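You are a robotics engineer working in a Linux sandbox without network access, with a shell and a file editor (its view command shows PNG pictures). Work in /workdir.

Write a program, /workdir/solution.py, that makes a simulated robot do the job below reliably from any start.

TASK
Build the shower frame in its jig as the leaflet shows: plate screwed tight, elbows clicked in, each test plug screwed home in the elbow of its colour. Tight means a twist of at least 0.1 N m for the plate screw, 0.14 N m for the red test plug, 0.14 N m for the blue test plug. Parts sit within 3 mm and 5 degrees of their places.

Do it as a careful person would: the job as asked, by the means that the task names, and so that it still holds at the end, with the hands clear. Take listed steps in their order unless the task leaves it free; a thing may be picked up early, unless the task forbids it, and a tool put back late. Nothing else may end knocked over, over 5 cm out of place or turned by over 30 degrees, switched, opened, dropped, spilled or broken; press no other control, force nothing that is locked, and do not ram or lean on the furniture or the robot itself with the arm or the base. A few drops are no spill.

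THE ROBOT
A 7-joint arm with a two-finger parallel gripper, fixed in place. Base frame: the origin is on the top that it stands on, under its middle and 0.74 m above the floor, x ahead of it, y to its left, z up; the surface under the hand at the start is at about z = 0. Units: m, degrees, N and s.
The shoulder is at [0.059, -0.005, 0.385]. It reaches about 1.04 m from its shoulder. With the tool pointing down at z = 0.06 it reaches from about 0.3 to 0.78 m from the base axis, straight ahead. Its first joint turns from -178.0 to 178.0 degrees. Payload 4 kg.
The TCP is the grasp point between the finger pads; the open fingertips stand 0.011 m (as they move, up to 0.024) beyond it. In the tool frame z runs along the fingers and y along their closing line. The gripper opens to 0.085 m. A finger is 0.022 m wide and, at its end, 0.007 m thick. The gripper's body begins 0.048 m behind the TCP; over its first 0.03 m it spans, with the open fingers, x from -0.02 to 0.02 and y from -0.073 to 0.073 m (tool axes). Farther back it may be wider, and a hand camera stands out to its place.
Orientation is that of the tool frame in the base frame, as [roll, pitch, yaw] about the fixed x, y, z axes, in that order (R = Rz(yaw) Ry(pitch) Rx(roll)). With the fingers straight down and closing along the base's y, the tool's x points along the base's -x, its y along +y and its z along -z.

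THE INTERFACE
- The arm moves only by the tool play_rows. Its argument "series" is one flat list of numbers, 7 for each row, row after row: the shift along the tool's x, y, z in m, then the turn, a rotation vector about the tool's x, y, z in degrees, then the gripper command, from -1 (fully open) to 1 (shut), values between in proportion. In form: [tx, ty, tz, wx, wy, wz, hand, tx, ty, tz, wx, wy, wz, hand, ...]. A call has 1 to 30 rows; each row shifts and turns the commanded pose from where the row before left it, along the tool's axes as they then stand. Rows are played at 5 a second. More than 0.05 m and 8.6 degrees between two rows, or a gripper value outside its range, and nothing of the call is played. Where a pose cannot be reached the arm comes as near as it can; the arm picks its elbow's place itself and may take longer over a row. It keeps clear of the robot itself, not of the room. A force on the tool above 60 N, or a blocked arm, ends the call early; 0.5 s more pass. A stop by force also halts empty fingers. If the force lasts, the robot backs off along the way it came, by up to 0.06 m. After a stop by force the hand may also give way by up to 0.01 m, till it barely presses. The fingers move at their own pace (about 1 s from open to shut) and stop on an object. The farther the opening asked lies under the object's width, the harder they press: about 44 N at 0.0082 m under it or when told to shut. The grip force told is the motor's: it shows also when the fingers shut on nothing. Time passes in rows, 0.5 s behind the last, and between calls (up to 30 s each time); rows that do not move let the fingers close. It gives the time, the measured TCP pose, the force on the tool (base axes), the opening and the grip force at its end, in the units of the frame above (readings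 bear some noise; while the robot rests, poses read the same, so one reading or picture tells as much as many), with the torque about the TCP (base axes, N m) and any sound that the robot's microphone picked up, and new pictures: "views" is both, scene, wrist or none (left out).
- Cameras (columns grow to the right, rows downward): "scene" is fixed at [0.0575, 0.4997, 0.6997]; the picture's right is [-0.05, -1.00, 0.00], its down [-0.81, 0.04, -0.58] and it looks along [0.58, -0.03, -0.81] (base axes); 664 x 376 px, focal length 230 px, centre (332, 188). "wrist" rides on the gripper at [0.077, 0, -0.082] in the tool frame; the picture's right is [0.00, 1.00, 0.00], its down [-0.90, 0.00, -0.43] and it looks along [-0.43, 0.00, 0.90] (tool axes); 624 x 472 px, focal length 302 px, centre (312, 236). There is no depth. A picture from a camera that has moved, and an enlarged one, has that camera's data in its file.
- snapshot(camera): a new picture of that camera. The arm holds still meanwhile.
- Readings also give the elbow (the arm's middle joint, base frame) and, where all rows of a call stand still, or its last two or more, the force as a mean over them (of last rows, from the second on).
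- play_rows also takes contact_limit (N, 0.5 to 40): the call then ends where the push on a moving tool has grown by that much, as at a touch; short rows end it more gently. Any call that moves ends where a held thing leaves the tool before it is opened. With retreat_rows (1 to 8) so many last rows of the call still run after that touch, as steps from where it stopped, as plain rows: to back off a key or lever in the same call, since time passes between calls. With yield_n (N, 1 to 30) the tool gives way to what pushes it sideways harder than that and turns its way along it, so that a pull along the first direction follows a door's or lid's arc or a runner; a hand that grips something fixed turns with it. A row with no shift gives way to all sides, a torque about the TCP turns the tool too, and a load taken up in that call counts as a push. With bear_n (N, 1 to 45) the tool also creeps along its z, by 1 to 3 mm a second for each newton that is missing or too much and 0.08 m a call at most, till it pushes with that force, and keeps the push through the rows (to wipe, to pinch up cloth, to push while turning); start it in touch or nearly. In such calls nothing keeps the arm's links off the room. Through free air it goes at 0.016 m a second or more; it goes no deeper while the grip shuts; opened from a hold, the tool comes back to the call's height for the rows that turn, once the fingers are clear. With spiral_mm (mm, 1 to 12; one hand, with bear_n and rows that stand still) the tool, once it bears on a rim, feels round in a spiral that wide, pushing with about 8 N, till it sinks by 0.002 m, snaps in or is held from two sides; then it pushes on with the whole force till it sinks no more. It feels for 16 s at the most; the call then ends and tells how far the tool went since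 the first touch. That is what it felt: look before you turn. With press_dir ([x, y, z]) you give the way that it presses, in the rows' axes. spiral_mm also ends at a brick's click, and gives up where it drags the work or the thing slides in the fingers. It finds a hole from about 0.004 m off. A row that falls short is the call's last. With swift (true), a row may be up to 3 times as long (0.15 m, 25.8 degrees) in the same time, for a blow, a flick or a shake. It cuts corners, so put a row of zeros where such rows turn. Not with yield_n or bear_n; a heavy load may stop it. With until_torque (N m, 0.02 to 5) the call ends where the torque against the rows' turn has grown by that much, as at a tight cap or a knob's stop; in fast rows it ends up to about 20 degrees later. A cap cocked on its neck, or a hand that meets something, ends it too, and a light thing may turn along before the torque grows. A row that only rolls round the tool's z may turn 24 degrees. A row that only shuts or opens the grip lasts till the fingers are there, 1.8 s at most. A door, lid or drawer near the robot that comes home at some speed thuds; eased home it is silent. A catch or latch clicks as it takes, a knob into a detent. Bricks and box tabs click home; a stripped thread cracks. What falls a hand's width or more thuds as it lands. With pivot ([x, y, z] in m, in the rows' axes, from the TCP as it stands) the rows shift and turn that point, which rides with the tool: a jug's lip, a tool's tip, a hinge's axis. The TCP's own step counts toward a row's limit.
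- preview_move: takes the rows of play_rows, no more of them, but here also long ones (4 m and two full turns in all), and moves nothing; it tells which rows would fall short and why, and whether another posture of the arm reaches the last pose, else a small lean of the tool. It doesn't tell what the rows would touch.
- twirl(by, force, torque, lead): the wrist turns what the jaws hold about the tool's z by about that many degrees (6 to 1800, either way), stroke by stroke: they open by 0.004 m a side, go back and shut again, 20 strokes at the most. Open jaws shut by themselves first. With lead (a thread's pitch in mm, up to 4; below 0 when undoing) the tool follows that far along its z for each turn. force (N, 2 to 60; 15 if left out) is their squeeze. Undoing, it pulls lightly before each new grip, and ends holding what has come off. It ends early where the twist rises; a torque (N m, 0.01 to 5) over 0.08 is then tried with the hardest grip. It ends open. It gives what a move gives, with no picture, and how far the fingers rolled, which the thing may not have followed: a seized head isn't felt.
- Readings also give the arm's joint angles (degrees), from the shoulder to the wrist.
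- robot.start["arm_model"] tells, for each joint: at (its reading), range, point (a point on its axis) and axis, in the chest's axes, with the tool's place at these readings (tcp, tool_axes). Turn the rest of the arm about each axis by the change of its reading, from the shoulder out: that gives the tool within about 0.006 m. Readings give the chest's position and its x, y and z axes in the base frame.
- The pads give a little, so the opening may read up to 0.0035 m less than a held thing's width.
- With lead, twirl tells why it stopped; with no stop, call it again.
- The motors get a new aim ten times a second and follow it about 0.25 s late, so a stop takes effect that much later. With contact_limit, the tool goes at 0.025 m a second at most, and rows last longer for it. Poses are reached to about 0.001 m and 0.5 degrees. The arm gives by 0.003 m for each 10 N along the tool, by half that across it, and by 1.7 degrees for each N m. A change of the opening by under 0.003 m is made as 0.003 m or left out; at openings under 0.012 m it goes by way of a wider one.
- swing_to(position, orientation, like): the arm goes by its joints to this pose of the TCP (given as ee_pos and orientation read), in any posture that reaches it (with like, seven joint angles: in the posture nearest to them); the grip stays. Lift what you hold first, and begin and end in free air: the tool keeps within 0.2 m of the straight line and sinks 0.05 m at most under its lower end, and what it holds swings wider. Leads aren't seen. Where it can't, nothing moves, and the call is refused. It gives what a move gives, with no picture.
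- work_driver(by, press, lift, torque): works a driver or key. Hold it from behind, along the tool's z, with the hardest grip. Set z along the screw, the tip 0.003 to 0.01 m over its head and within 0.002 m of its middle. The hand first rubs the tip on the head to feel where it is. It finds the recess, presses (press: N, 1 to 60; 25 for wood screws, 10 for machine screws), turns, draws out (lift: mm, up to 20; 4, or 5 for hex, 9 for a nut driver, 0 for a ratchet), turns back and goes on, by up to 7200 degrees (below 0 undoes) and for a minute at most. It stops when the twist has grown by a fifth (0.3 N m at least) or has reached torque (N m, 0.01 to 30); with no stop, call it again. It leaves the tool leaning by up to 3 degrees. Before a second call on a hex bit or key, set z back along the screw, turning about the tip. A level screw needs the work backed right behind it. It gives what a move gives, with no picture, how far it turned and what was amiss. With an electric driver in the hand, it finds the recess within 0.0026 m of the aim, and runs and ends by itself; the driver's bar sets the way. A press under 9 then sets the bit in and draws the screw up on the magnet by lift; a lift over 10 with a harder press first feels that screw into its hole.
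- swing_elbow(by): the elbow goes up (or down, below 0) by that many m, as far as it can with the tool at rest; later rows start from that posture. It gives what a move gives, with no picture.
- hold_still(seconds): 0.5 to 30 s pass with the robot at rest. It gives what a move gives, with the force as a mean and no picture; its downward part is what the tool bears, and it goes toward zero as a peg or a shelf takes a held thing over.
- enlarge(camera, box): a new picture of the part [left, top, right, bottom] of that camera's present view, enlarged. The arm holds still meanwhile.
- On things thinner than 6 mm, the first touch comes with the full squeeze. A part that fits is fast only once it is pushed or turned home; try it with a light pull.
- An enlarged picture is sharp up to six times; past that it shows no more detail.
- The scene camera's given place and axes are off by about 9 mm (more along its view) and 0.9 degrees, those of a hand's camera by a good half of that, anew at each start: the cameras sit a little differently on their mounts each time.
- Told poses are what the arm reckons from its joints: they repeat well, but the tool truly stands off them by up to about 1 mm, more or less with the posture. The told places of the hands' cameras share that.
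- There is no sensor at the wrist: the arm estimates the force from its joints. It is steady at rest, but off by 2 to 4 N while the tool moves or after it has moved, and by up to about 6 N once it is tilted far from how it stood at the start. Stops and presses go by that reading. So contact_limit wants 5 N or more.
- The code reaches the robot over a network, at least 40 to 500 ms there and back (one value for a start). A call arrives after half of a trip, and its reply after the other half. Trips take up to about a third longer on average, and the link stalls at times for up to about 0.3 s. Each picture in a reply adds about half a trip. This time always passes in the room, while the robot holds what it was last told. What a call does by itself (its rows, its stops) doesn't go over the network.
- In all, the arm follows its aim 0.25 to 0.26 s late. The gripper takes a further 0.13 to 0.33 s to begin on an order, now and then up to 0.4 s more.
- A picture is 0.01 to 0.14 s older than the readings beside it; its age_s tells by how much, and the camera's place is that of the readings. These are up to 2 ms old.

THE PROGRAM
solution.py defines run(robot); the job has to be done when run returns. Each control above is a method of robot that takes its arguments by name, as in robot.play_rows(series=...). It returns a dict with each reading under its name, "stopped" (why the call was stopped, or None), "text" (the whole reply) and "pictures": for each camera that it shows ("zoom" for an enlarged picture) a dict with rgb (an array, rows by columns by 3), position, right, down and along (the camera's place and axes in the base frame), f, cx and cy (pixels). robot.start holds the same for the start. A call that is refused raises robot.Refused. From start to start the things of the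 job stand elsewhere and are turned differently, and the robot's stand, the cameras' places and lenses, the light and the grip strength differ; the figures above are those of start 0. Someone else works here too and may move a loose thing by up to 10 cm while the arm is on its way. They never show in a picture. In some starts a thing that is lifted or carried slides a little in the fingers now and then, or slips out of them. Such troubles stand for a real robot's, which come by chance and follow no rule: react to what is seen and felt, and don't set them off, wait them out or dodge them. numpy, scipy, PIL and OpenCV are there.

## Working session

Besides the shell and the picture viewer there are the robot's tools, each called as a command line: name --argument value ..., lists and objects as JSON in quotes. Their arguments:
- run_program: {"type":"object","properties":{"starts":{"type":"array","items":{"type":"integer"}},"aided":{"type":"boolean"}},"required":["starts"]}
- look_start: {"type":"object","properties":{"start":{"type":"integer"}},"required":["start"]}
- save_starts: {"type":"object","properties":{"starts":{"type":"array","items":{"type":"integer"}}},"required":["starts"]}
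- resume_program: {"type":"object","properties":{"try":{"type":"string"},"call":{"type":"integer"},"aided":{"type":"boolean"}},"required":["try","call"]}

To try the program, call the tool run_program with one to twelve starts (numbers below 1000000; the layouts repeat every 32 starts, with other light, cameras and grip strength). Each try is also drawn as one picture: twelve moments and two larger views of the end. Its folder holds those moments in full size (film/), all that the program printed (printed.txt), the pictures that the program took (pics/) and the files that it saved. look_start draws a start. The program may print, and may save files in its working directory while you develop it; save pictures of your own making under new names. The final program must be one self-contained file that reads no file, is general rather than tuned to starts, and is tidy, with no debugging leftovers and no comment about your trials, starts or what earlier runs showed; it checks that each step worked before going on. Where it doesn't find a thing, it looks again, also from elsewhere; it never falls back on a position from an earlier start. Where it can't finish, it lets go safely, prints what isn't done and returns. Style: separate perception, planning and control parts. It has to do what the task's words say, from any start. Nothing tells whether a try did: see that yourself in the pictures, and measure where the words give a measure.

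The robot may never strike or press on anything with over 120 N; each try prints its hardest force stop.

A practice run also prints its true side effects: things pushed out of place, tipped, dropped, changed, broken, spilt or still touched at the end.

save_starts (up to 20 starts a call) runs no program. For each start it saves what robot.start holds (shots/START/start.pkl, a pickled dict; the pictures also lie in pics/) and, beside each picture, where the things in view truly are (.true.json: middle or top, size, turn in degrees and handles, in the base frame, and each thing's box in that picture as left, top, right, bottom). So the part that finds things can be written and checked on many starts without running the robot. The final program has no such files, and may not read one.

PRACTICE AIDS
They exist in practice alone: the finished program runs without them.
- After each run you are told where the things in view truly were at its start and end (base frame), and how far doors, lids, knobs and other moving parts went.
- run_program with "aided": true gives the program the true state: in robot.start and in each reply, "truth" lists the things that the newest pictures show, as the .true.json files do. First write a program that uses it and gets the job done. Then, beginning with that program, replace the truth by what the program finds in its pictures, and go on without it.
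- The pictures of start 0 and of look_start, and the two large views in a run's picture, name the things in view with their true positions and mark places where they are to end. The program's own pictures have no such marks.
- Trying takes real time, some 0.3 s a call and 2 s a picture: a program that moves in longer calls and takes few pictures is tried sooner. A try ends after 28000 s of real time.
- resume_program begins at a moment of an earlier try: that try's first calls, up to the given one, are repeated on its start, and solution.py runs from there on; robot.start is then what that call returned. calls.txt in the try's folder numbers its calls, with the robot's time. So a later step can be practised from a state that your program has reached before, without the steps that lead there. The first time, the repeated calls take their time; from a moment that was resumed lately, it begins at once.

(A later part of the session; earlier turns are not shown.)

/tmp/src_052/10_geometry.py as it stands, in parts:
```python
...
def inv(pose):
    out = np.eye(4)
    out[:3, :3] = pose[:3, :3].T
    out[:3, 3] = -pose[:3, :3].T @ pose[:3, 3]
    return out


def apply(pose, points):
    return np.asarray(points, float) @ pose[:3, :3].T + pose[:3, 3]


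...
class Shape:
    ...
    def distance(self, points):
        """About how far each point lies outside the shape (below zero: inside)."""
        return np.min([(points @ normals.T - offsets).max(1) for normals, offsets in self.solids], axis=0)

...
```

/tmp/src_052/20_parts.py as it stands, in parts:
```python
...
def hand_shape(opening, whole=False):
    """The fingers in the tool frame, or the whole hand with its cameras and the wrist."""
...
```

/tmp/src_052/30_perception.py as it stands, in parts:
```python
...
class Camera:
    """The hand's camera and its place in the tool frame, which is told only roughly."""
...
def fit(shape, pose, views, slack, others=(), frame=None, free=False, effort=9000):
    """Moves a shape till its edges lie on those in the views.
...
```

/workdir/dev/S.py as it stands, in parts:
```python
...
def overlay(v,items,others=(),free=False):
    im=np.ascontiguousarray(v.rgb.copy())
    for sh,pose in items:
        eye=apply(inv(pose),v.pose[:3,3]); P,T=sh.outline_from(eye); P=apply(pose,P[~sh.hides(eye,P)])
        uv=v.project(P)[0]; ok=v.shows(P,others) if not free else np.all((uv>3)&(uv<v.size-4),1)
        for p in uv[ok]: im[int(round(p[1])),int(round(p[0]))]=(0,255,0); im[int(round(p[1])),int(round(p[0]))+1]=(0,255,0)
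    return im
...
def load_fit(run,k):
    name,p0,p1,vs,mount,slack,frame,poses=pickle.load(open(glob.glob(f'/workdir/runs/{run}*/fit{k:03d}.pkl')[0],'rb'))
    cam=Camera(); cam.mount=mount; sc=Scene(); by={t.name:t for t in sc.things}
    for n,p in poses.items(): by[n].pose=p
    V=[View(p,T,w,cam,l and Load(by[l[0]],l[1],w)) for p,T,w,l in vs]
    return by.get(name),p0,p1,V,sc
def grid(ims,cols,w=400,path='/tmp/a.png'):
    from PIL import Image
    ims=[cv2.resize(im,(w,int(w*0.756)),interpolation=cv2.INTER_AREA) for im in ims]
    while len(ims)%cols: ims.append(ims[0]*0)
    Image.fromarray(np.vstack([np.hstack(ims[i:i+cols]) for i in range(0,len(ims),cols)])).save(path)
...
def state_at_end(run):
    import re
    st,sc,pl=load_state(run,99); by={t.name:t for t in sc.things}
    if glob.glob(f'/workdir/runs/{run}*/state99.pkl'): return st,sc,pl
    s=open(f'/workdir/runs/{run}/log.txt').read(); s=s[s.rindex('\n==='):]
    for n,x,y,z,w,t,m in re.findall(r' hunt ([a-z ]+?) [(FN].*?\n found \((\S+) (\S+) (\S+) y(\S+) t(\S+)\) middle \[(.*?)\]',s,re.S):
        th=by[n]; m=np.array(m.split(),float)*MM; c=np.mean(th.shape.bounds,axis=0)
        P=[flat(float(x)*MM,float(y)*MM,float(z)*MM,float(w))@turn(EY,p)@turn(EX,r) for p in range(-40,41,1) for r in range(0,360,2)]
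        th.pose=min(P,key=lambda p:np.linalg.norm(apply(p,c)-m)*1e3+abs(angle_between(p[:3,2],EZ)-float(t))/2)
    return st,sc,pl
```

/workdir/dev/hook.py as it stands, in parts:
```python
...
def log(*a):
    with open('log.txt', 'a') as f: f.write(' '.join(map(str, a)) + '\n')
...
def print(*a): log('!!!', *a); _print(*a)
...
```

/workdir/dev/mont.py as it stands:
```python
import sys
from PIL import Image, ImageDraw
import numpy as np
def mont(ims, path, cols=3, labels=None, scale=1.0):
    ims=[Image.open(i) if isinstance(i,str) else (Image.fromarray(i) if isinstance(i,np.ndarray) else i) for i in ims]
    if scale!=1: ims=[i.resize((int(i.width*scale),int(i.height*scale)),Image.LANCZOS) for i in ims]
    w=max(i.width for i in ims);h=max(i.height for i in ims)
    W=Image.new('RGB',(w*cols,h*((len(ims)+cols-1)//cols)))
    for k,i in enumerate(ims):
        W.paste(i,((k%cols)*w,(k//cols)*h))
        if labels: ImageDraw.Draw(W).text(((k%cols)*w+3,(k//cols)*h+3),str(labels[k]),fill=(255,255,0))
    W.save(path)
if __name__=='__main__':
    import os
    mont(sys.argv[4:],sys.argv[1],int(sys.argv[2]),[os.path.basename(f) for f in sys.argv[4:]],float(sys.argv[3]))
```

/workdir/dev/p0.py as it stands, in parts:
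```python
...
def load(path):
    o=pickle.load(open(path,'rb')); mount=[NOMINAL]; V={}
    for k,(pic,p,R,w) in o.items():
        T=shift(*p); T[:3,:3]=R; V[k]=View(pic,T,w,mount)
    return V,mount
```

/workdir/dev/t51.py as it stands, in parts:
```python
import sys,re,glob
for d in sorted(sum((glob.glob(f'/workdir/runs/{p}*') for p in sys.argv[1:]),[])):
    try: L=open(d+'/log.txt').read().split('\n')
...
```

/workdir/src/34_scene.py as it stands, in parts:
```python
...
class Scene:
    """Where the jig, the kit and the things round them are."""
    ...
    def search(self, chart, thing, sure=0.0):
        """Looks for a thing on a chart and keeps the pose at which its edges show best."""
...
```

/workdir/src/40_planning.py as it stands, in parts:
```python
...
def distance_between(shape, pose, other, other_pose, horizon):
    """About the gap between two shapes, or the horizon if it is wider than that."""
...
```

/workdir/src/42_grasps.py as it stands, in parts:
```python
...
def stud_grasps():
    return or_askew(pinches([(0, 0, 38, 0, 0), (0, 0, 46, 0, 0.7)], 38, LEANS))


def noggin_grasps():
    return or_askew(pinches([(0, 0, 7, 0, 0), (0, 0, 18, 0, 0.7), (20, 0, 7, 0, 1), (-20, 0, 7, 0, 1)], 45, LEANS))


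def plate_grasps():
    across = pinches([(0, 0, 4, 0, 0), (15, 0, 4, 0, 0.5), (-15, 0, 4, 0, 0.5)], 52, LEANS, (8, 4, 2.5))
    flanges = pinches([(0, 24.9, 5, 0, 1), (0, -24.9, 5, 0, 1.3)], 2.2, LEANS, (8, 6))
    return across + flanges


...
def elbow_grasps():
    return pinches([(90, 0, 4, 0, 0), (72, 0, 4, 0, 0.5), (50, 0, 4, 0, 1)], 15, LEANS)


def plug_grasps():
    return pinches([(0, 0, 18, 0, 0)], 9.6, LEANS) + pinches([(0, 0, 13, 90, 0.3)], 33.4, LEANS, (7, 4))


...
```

```bash
cd /workdir && dev/L 053_start182 4 5 x | awk '/fit52 /,/hunt clip/' | cut -c1-210; echo; dev/L 053_start182 4 5 x | awk '/fit58 /,/stays 10/' | sed 's/ T\[[^]]*\]//; s/ ez[0-9.]*//' | cut -c1-190
```

```text
 fit52 refit clip noggin s0.88 n448 (247.7 281.0 0.2 y-0.26 t0.0) d[-0.69  0.61 -0.8 ][ 0.   0.  -0.1]
  #210 p 4  t500.9 [252.3,289.2,95.1] [172.8,24.2,-0.3] F[-2.6,0.7,-1.0] T[0.05,-0.13,0.05] w54.2 g0 q[45,50,-1,105,-15,49,-32] ez0.66
  #211 p 13 {cl9} t504.4 [252.7,282.9,40.9] [173.1,23.8,-0.1] F[1.3,-0.7,0.6] T[0.27,0.28,-0.07] w54.2 g0 q[44,56,-2,105,-15,42,-30] ez0.62
  #212 p 1  t506.7 [252.7,283.0,41.1] [173.2,23.7,-0.3] F[1.2,-0.7,1.2] T[0.32,0.29,-0.18] w46.5 g59 q[44,56,-2,105,-16,42,-30] ez0.62
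  #213 p 5  t508.5 [253.2,283.1,52.8] [173.1,23.7,-0.1] F[-1.9,0.9,-3.2] T[0.06,-0.16,0.2] w45.9 g56 q[44,54,-2,105,-15,43,-31] ez0.63
 fit53 weigh clip noggin s0.78 n298 d[-0.52  2.37 -0.84][ 4.76 -0.09 -1.72]
  #215 p 7  t511.9 [252.8,282.4,199.1] [173.1,23.7,-0.1] F[0.7,0.5,-3.1] T[0.05,0.31,0.0] w45.9 g56 q[45,36,0,104,-13,62,-36] ez0.72
  #216 swing_to 0 {'like': [62,26,0,128,21,47,11]} t515.5 [235.4,161.7,198.9] [175.0,23.8,89.7] F[-0.8,0.9,-2.6] T[-0.01,-0.03,0.06] w45.9 g55 q[61,26,-1,128,21,48,11] ez0.76
  #217 p 6  t517.6 [235.6,161.2,162.6] [175.1,23.8,89.6] F[-0.9,-0.8,-0.5] T[0.23,0.06,0.1] w45.9 g56 q[62,32,0,129,24,40,8] ez0.74
!!! clip noggin on the studs: found no free way for the hand
  #219 p 4  t521.8 [235.2,161.3,197.3] [175.1,23.8,89.5] F[-1.2,0.3,-2.2] T[0.2,0.08,0.08] w45.9 g56 q[61,26,-2,128,22,47,10] ez0.76
  #220 swing_to 0 {'like': [57,35,0,107,-16,59,-36]} t525.5 [180.8,320.1,198.1] [175.1,23.7,9.2] F[-0.6,0.3,-2.4] T[0.12,0.01,0.0] w45.9 g56 q[56,35,-1,107,-16,59,-36] ez0.73
  #221 p 9  t528.1 [180.2,319.5,62.1] [175.0,23.8,9.3] F[-1.4,1.8,-2.6] T[0.02,-0.09,0.12] w45.9 g56 q[55,52,-3,108,-18,41,-31] ez0.64
  #222 p 10 {cl7} t531.1 [180.0,319.8,42.0] [175.1,23.8,9.3] F[-0.7,1.6,-3.9] T[-0.07,0.1,0.13] w45.9 g55 q[55,55,-3,108,-18,38,-30] ez0.62 stopped in row 10: contact
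  #223 p 1  t532.6 [180.0,319.8,42.1] [175.1,23.8,9.3] F[-1.0,1.5,-2.1] T[-0.09,0.05,0.16] w55.5 g0 q[55,55,-3,108,-18,38,-30] ez0.62
  #224 p 6  t534.6 [180.2,323.2,91.5] [175.1,23.8,9.3] F[0.1,0.1,-1.2] T[0.17,0.12,-0.12] w55.5 g0 q[55,49,-2,108,-17,44,-32] ez0.66
 hunt clip noggin (174.7 317.5 0.1 y9.67 t0.1)

 fit58 refit clip noggin s0.81 n416 (174.8 317.2 0.0 y9.87 t0.0) d[-0.53  0.55 -0.57][0. 0. 0.]
  #241 p 4  t577.7 [182.4,318.3,89.3] [-179.9,35.9,9.9] F[-1.9,0.3,-1.9] w65.1 g0 q[49,54,0,103,-27,55,-17]
  #242 p 15 {cl9} t581.5 [182.2,318.4,29.2] [-179.8,35.9,10.0] F[-1.1,0.2,0.5] w65.1 g0 q[48,62,-2,101,-28,49,-15]
  #243 p 1  t583.3 [182.2,318.2,29.1] [-179.8,35.9,10.0] F[-1.4,-0.3,0.3] w45.0 g61 q[48,62,-2,101,-28,49,-15]
  #244 p 5  t585.1 [182.3,318.6,41.1] [-180.0,36.2,9.8] F[-2.2,2.0,-5.3] w45.0 g61 q[48,61,-1,102,-27,50,-15]
 fit59 weigh clip noggin s0.78 n125 d[-0.04  0.46 -0.  ][-0.1  -0.02 -0.54]
  #246 p 5  t588.3 [181.6,317.7,115.3] [-180.0,36.3,9.8] F[-3.0,1.1,-2.5] w45.0 g61 q[49,51,1,104,-27,58,-18]
  #247 swing_to 0 {'like': [69,0,0,134,-27,25,-18]} t592.2 [130.5,344.9,308.5] [-156.3,-9.8,26.2] F[-1.5,0.2,-3.2] w45.0 g61 q[62,0,-7,134,-27,25,-18]
  #248 swing_to 0 {'like': [3,0,0,134,45,25,-2]} t596.9 [428.3,-72.1,325.1] [149.2,-10.4,42.2] F[-0.4,-0.1,-1.9] w45.0 g61 q[19,0,16,134,45,25,-2]
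  #249 swing_to 0 {'like': [47,40,0,142,45,34,-2]} t599.7 [237.2,10.2,140.9] [-179.8,35.9,90.7] F[0.0,1.2,-1.6] w45.0 g61 q[47,40,0,142,46,35,-3]
  #251 swing_to 0 {'like': [63,42,0,118,20,54,11]} t602.6 [237.3,163.6,150.0] [-179.9,36.0,90.7] F[0.9,1.6,-2.3] w45.0 g61 q[62,42,-1,118,20,54,10]
  #253 swing_to 0 {'like': [55,42,0,133,31,40,5]} t604.9 [237.3,72.9,134.6] [-179.8,35.9,90.7] F[0.5,1.4,-4.2] w45.0 g61 q[55,42,0,133,32,40,5]
  #254 p 5  t606.8 [237.0,72.9,119.7] [-179.8,35.9,90.8] F[0.7,0.0,-2.5] w45.0 g60 q[56,45,1,133,33,38,4]
 fit60 weigh clip noggin s0.70 n124 d[0.18 1.04 0.07][-0.21  0.08 -0.72]
 fit61 refit second stud s0.71 n197 (296.9 -68.3 15.3 y179.75 t0.0) d[-0.16 -1.39  0.31][ 0.    0.   -0.28]
 fit62 refit first stud s0.00 n0 (296.7 200.7 14.9 y-0.01 t0.0) d[0. 0. 0.][0. 0. 0.]
  #256 p 5  t609.4 [238.3,74.0,109.9] [-179.8,35.9,91.2] F[-1.8,1.8,-1.1] w45.0 g61 q[56,46,1,133,34,36,3]
  #257 p 21 {cl10} t613.1 [238.8,73.3,90.2] [-179.3,35.8,91.6] F[0.3,0.9,-3.4] w45.0 g62 q[57,50,2,132,35,33,1] stopped in row 14: contact
  #258 p 6  t615.1 [238.6,74.7,110.1] [-179.4,35.9,91.6] F[-0.2,0.5,-1.2] w45.0 g60 q[56,46,1,132,34,36,3]
  #259 p 21 {cl10} t619.1 [238.5,73.7,87.8] [-179.5,36.3,91.5] F[0.0,-0.8,0.3] w45.0 g61 q[57,51,2,132,35,33,1] stopped in row 16: contact
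  #260 p 6  t621.2 [238.6,72.9,109.8] [-179.2,35.8,91.7] F[1.6,0.5,-1.2] w45.0 g61 q[56,46,1,133,34,36,3]
  #261 p 21 {cl10} t625.4 [238.6,73.0,85.9] [-179.3,36.4,91.5] F[0.2,-0.5,-0.6] w45.0 g61 q[57,51,2,132,35,33,1] stopped in row 17: contact
  #262 p 7  t627.7 [238.8,74.6,109.6] [-179.3,36.1,91.6] F[0.2,0.8,-1.2] w45.0 g61 q[56,46,1,132,34,37,3]
  #263 p 21 {cl10} t631.8 [238.4,73.6,87.1] [-179.5,36.2,91.6] F[0.5,-1.7,-0.3] w45.0 g61 q[57,51,2,132,35,33,0] stopped in row 16: contact
  #264 p 6  t633.8 [238.0,73.1,109.6] [-179.5,35.8,91.8] F[-1.4,0.0,-3.1] w45.0 g61 q[56,46,1,133,34,36,2]
  #265 p 21 {cl10} t637.7 [238.3,73.0,87.2] [-179.4,36.2,91.8] F[-0.2,2.4,-0.1] w45.0 g61 q[57,51,2,132,36,33,0] stopped in row 15: contact
  #266 p 6  t639.7 [238.5,72.8,110.3] [-179.3,35.9,91.8] F[-0.9,0.0,-1.5] w45.0 g61 q[56,46,1,133,34,36,3]
  #267 p 21 {cl10} t643.9 [238.4,72.7,85.7] [-179.6,36.0,91.5] F[-1.0,0.5,-1.6] w45.0 g61 q[57,51,2,132,36,32,0] stopped in row 17: contact
  #268 p 7  t646.1 [239.1,75.4,110.2] [-179.3,35.6,91.7] F[0.1,0.1,-2.3] w45.0 g60 q[55,46,0,132,34,37,3]
  #269 p 21 {cl10} t650.2 [238.6,73.8,86.4] [-179.4,36.3,91.5] F[-0.8,-2.3,0.6] w45.0 g61 q[57,51,2,132,36,33,0] stopped in row 16: contact
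  #270 p 6  t652.2 [238.5,73.6,109.6] [-179.2,35.5,91.8] F[0.1,1.6,-2.1] w45.0 g61 q[55,46,0,133,34,36,2]
  #271 p 21 {cl10} t656.3 [238.6,72.6,85.8] [-179.6,36.2,91.6] F[1.2,0.8,-1.0] w45.0 g61 q[57,51,2,132,36,33,0] stopped in row 16: contact
  #272 p 7  t658.6 [238.7,71.3,109.9] [-179.5,36.1,91.6] F[-0.8,0.7,-2.3] w45.0 g62 q[56,46,1,133,35,36,2]
  #273 p 21 {cl10} t662.8 [238.9,72.3,84.6] [-179.6,36.4,91.4] F[0.5,1.5,1.0] w45.0 g62 q[57,51,2,132,36,33,0] stopped in row 17: contact
!!! clip noggin on the studs: the clip noggin stays 10 mm over its seat
```

```bash
cd /workdir/dev && cat > t57.py <<'E'
from S import *
ims=[]
for k in map(int,sys.argv[2:]):
    t,p0,p1,V,sc=load_fit(sys.argv[1],k); v=V[0]
    ims+=[overlay(v,[(t.shape,p0)]),overlay(v,[(t.shape,p1)])]
    for p in (p0,p1):
        h=inv(v.tool)@p; print(k,'y axis of thing in tool',np.degrees(h[[0,2],1]),'y',h[1,3]*1e3,fit(t.shape,p,V,np.zeros(6))[1:])
grid(ims,2,624)
E
OMP_NUM_THREADS=1 python t57.py 053_start182 59 60
```

```text
59 y axis of thing in tool [0.11 0.12] y -0.15486841636852544 (0.5773118442264029, 126)
59 y axis of thing in tool [ 0.61 -0.11] y -0.6160456408420001 (0.7835019285482846, 125)
60 y axis of thing in tool [ 0.61 -0.11] y -0.6160456408420278 (0.46483762991241506, 125)
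60 y axis of thing in tool [ 1.31 -0.36] y -1.6496674511317366 (0.7013394873078423, 124)
```

View /tmp/a.png

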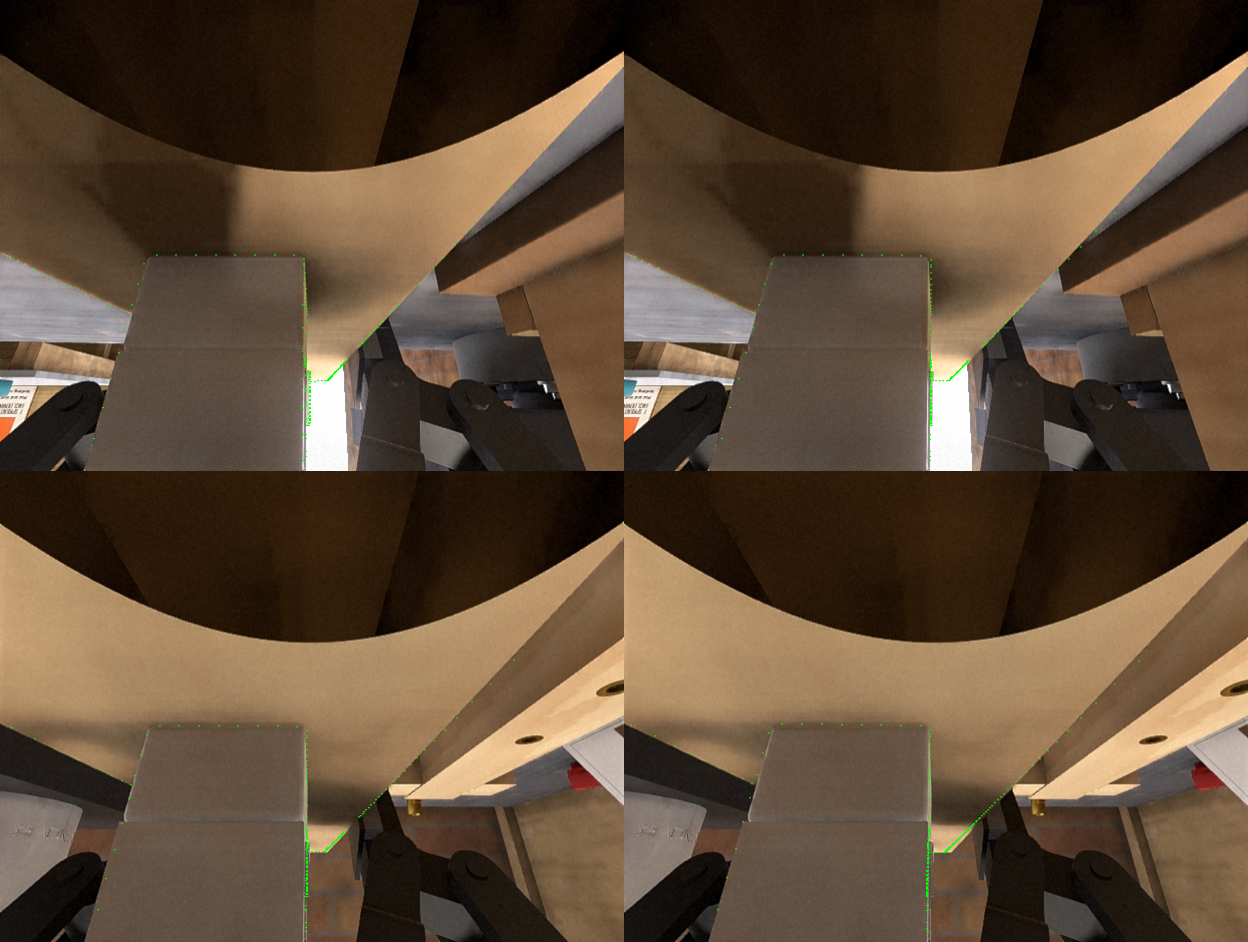

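```bash
cd /workdir/dev && cat > t58.py <<'E'
from S import *
sc=Scene(); cam=Camera().mount[:3,3]
for t,G in ((sc.studs[0],stud_grasps()),(sc.clip_noggin,noggin_grasps()),(sc.drilled_noggin,noggin_grasps()),(sc.plate,plate_grasps()),(sc.elbows['red'],elbow_grasps()),(sc.plugs['red'],plug_grasps())):
    out={}
    for g in G:
        if not np.allclose(g.askew,np.eye(4)): continue
        d=distance_between(hand_shape(round(g.width+0.004,3),True),g.tool,t.shape,np.eye(4),0.02)*1e3
        c=t.shape.distance(apply(g.tool,[cam]))[0]*1e3
        out.setdefault(round(float(np.degrees(np.arcsin(g.tool[2,0])))),[]).append((d,c))
    print(t.name,{k:tuple(np.round(np.min(v,0)).astype(int).tolist()) for k,v in sorted(out.items())})
E
python t58.py; cd ..; cat > dev/t59.py <<'E'
import sys,re,glob
from S import *
rows=[]
for d in sorted(sum((glob.glob(f'/workdir/runs/{p}*') for p in sys.argv[1:]),[])):
    try: L=open(d+'/log.txt').read()
    except: continue
    for step in (1,2,3,4):
        m=re.search(rf'=== {step} .*?(?====|\Z)',L,re.S)
        if not m: continue
        seg=m[0].split('!!!')[0]; ks=re.findall(r'fit(\d+) weigh (.*?) s(\S+) n(\d+)',seg)
        if len(ks)<2: continue
        name,p0,p1,vs,*_=pickle.load(open(f'{d}/fit{int(ks[-1][0]):03d}.pkl','rb')); h=inv(vs[0][1])@p1
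        tail=seg[seg.index(f'fit{ks[-1][0]} weigh'):]; tries=len(re.findall("contact_limit': 10",tail))
        y=h[:3,1]*np.sign(h[1,1]); lean=np.degrees(np.arcsin(h[0,2]))
        rows.append((name.split()[-1],round(lean/12)*12,np.degrees(y[0]),np.degrees(y[2]),apply(h,(0,0,0.02))[1]*1e3,tries,int(ks[-1][3]),d[-12:]))
for kind in ('stud','noggin'):
    for lean in sorted({r[1] for r in rows}):
        R=[r for r in rows if r[0]==kind and r[1]==lean]
        if R: A=np.array([r[2:7] for r in R]); print(kind,lean,len(R),'mean',A.mean(0),'sd',A.std(0)[:3],'max',np.abs(A).max(0)[:4])
print([ (r[0],r[1],np.round(r[2:5],1).tolist(),r[5],r[7]) for r in rows if r[5]>1])
E
cd dev; python t59.py 038 049 051 053
```

```text
first stud {-36: (2, 19), -24: (2, 42), -12: (2, 63), 0: (2, 79), 12: (2, 95), 24: (2, 105), 36: (2, 109)}
clip noggin {-36: (-10, 10), -24: (-1, 16), -12: (2, 37), 0: (2, 53), 12: (2, 69), 24: (2, 79), 36: (-8, 84)}
drilled noggin {-36: (-8, 18), -24: (2, 41), -12: (2, 62), 0: (2, 78), 12: (2, 94), 24: (2, 104), 36: (2, 109)}
mixer plate {-36: (0, 27), -24: (1, 50), -12: (1, 71), 0: (2, 87), 12: (1, 103), 24: (1, 113), 36: (0, 118)}
red elbow {-36: (-2, 15), -24: (2, 33), -12: (2, 53), 0: (2, 70), 12: (2, 85), 24: (2, 95), 36: (-2, 100)}
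red test plug {-36: (0, 99), -24: (0, 90), -12: (1, 79), 0: (2, 81), 12: (1, 96), 24: (0, 106), 36: (0, 111)}
stud -24 6 mean [ -0.03  -0.03   0.04   1.   206.17] sd [0.05 0.13 0.1 ] max [0.11 0.27 0.18 1.  ]
stud -12 18 mean [  0.01  -0.01   0.     1.22 248.44] sd [0.07 0.1  0.07] max [0.18 0.2  0.12 5.  ]
stud 0 20 mean [  0.03  -0.01   0.01   1.   219.4 ] sd [0.09 0.13 0.07] max [0.25 0.33 0.13 1.  ]
stud 12 4 mean [  0.01   0.1   -0.04   1.   203.25] sd [0.03 0.12 0.07] max [0.05 0.21 0.14 1.  ]
stud 24 1 mean [  0.02  -0.51   0.19   1.   222.  ] sd [0. 0. 0.] max [0.02 0.51 0.19 1.  ]
noggin -36 4 mean [  0.05   2.12  -0.34   3.75 156.75] sd [0.17 2.22 0.33] max [ 0.24  5.31  0.81 10.  ]
noggin -24 1 mean [  0.17   1.85   0.08   1.   238.  ] sd [0. 0. 0.] max [0.17 1.85 0.08 1.  ]
noggin -12 14 mean [  0.     0.07   0.01   1.   284.07] sd [0.1  0.15 0.04] max [0.2  0.51 0.07 1.  ]
noggin 0 27 mean [  0.01   0.03   0.     1.   213.3 ] sd [0.1  0.15 0.04] max [0.24 0.43 0.08 1.  ]
[('stud', -12, [0.1, -0.2, 0.1], 5, '049_start172'), ('noggin', -36, [-0.2, 0.2, -0.4], 3, '051_start179'), ('noggin', -36, [0.2, 5.3, -0.8], 10, '051_start184')]
```

```bash
cd /workdir && ls && wc -l src/*.py && ls dev | head -100
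```

```text
__pycache__
dev
pics
runs
shots
solution.py
src
start0
   244 src/10_geometry.py
   163 src/20_parts.py
    50 src/22_patterns.py
   240 src/30_perception.py
   113 src/32_finding.py
   131 src/33_tumbled.py
   177 src/34_scene.py
   433 src/40_planning.py
   119 src/42_grasps.py
   110 src/50_control.py
   447 src/60_skills.py
   409 src/70_job.py
  2636 total
D.py
F.py
G
H
L
R
S.py
SL
_e.py
ba0.py
build.py
drill.py
drill2.py
e1.py
e10.py
e11.py
e12.py
e13.py
e14.py
e15.py
e16.py
e17.py
e2.py
e3.py
e4.py
e5.py
e6.py
e7.py
e8.py
e9.py
ed.py
fake.py
good_052.py
hook.py
inject.py
kin0.py
layouts.pkl
lib0.py
m1.py
m2.py
m3.py
m4.py
mont.py
mount0.pkl
p0.py
slack.py
st.py
t1.py
t10.py
t11.py
t12.py
t13.py
t14.py
t15.py
t16.py
t17.py
t18.py
t19.py
t2.py
t20.py
t21.py
t22.py
t23.py
t24.py
t25.py
t26.py
t27.py
t28.py
t29.py
t3.py
t30.py
t31.py
t32.py
t33.py
t34.py
t35.py
t36.py
t37.py
t38.py
t39.py
t3b.py
t4.py
t40.py
t41.py
t42.py
t43.py
t44.py
t45.py
t46.py
t47.py
t48.py
t49.py
t5.py
t50.py
t51.py
t52.py
t53.py
t54.py
t55.py
t56.py
```

```bash
cd /workdir && cat src/42_grasps.py
```

```text
Load = collections.namedtuple("Load", "thing hold width")


class Grasp(collections.namedtuple("Grasp", "tool width spares cost rough askew", defaults=[False, np.eye(4)])):
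    """The tool's pose in a thing's axes. The hand may come askew to that; closing then tips the thing into line."""

    def on(self, thing):
        return thing.pose @ self.tool @ self.askew


def pinches(spots, width, leans=(0,), spares=(10, 6, 3.5)):
    """Grasps in a thing's axes that close across it. A spot is (x, y, z of the fingertips, yaw, cost)."""
    grasps = []
    for (x, y, z, yaw, cost), flip, lean in itertools.product(spots, (0, 180), leans):
        sine = np.sin(np.radians(lean))
        tips = flat(x * MM, y * MM, z * MM, yaw + flip) @ shift(-9 * MM * sine, 0, 8 * MM * abs(sine))
        tool = tips @ turn(EY, lean) @ tool_down((0, 0, fingertip(width * MM)), 0)
        grasps.append(Grasp(tool, width * MM, [spare * MM for spare in spares], cost + abs(lean) / 25))
    return grasps


def or_askew(grasps):
    """The grasps, and the same with the hand tipped sideways, away from something that stands close by."""
    def tipped(grasp, degrees):
        tips = shift(z=fingertip(grasp.width) - 6 * MM)
        return grasp._replace(askew=tips @ turn(EX, degrees) @ inv(tips), cost=grasp.cost + abs(degrees) / 4,
                              spares=[grasp.spares[-1] + abs(degrees) / 8 * MM])

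    return grasps + [tipped(grasp, degrees) for grasp in grasps for degrees in (7, -7, 13, -13)]


LEANS = (0, 12, -12, 24, -24, 36, -36)


def stud_grasps():
    return or_askew(pinches([(0, 0, 38, 0, 0), (0, 0, 46, 0, 0.7)], 38, LEANS))


def noggin_grasps():
    return or_askew(pinches([(0, 0, 7, 0, 0), (0, 0, 18, 0, 0.7), (20, 0, 7, 0, 1), (-20, 0, 7, 0, 1)], 45, LEANS))


def plate_grasps():
    across = pinches([(0, 0, 4, 0, 0), (15, 0, 4, 0, 0.5), (-15, 0, 4, 0, 0.5)], 52, LEANS, (8, 4, 2.5))
    flanges = pinches([(0, 24.9, 5, 0, 1), (0, -24.9, 5, 0, 1.3)], 2.2, LEANS, (8, 6))
    return across + flanges


def slanted_screw_grasps():
    """The pads' lower corners take a lying screw's head, so that the shank stands out well before the tips."""
    grasps, depth = [], 3 * MM
    for slant, cost in ((50, 0), (46, 0.4), (42, 1)):
        sine, cosine = np.sin(np.radians(slant)), np.cos(np.radians(slant))
        aside = 11 * MM + (depth * cosine - 5.6 * MM) / sine
        tool = (shift(z=1.7 * MM) @ turn(EY, slant - 79) @ tool_down((0, 0, 0), 180)
                @ shift(aside, 0, depth - fingertip(11 * MM)))
        grasps.append(Grasp(tool, 11 * MM, (5 * MM, 3 * MM), cost))
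    return grasps


def upright_screw_grasps():
    return pinches([(0, 0, -2.7, 90, 0)], 11, spares=(4, 3))


def lying_screw_grasps():
    """From above: across the head, or else roughly, closing in any direction on whatever comes between the pads."""
    grasps = pinches([(x, 0, -5.4, 0, abs(x - 1.5) / 10) for x in (1.5, -5, 8)], 11, (0, 15, -15, 30, -30), (5, 3, 2))
    for yaw, aside in itertools.product(range(15, 180, 15), (0, -3, 3, -6, 6, -8.5, 8.5, -10.5, 10.5)):
        sine, cosine = np.sin(np.radians(yaw)), np.cos(np.radians(yaw))
        outline = np.array([(4, 4), (4, -4), (0, 5.4), (0, -5.4), (-16, 2.5), (-16, -2.5)]) @ (-sine, cosine)
        along, across = np.mean([outline.min(), outline.max()]), aside - 4 * cosine
        spot = across * cosine - along * sine, across * sine + along * cosine, -5.4, yaw, 1.5 + (aside / 8) ** 2
        grasps += [grasp._replace(rough=True) for grasp in pinches([spot], np.ptp(outline), (0, 10, -10, 20, -20), (4, 2))]
    return [grasp._replace(tool=turn(EY, -79) @ grasp.tool) for grasp in grasps]


def elbow_grasps():
    return pinches([(90, 0, 4, 0, 0), (72, 0, 4, 0, 0.5), (50, 0, 4, 0, 1)], 15, LEANS)


def plug_grasps():
    return pinches([(0, 0, 18, 0, 0)], 9.6, LEANS) + pinches([(0, 0, 13, 90, 0.3)], 33.4, LEANS, (7, 4))


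def all_round(centre, axis, width, depths, cost=0.0):
    """Grasps that close along an axis through a centre, from all sides, the fingertips at depths beyond it."""
    across = shift(*np.multiply(centre, MM)) @ inv(stood_on(np.array(axis, float))) @ turn(EX, 90)
    return [Grasp(frame @ turn(EY, side) @ shift(z=depth * MM - fingertip(width * MM)), width * MM,
                  (8 * MM, 4 * MM), cost + (depths[0] - depth) / 12) for side in range(0, 360, 15) for depth in depths
            for frame in (across, across @ turn(EX, 180))]


@functools.cache
def tumbled_grasps(name):
    """Grasps for a part that may lie on any side."""
    def round_part(centre, axis, width, depths, cost=0.0):
        return [grasp for angle in range(0, 180, 20)
                for grasp in all_round(centre, turn(axis, angle)[:3, :3] @ EY, width, depths, cost)]

    if "stud" in name:
        return (all_round((0, 0, 31), EY, 38, (4, -6, -16)) + all_round((0, 0, 31.5), EZ, 63, (8, 0, -7))
                + [grasp for y in (0, -8, 8) for grasp in all_round((0, y, 55), EX, 74, (-2, -5), 0.5)])
    if "noggin" in name:
        return ([grasp for x in (0, -25, 25, -70, 70) for axis, width in ((EY, 45), (EZ, 32))
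                 for grasp in all_round((x, 0, 16), axis, width, (6, -1, -7), abs(x) / 25)]
                + [grasp for x, y in itertools.product((-162.2, 162.2), (0, -11, 11))
                   for grasp in all_round((x, y, 8), EX, 15.6, (6, 2, -2), 2)])
    if "plate" in name:
        return all_round((0, 0, 10), EY, 52, (6, 0)) + [
            grasp for y in (-24.9, 24.9)
            for grasp in all_round((0, y, 11), EY, 2.2, (6, 2), 0.5) + all_round((0, y, 9.5), EZ, 19, (12, 6), 1)]
    if "elbow" in name:
        return ([grasp for x in (90, 60, 120) for grasp in round_part((x, 0, 14), EX, 15, (8, 4), abs(x - 90) / 40)]
                + round_part((0, 0, 30), EZ, 27.6, (6, 0), 1.5))
    return (all_round((0, 0, 28), EY, 9.6, (8, 2, -4)) + all_round((0, 0, 27), EX, 33.4, (8, 2))
            + round_part((0, 0, 14.4), EZ, 32, (8, 3), 0.5) + round_part((0, 0, -1), EZ, 20.6, (6, 2), 1.5)
            + all_round((0, 0, 18.5), EZ, 37, (8, 2, -2), 1))
```

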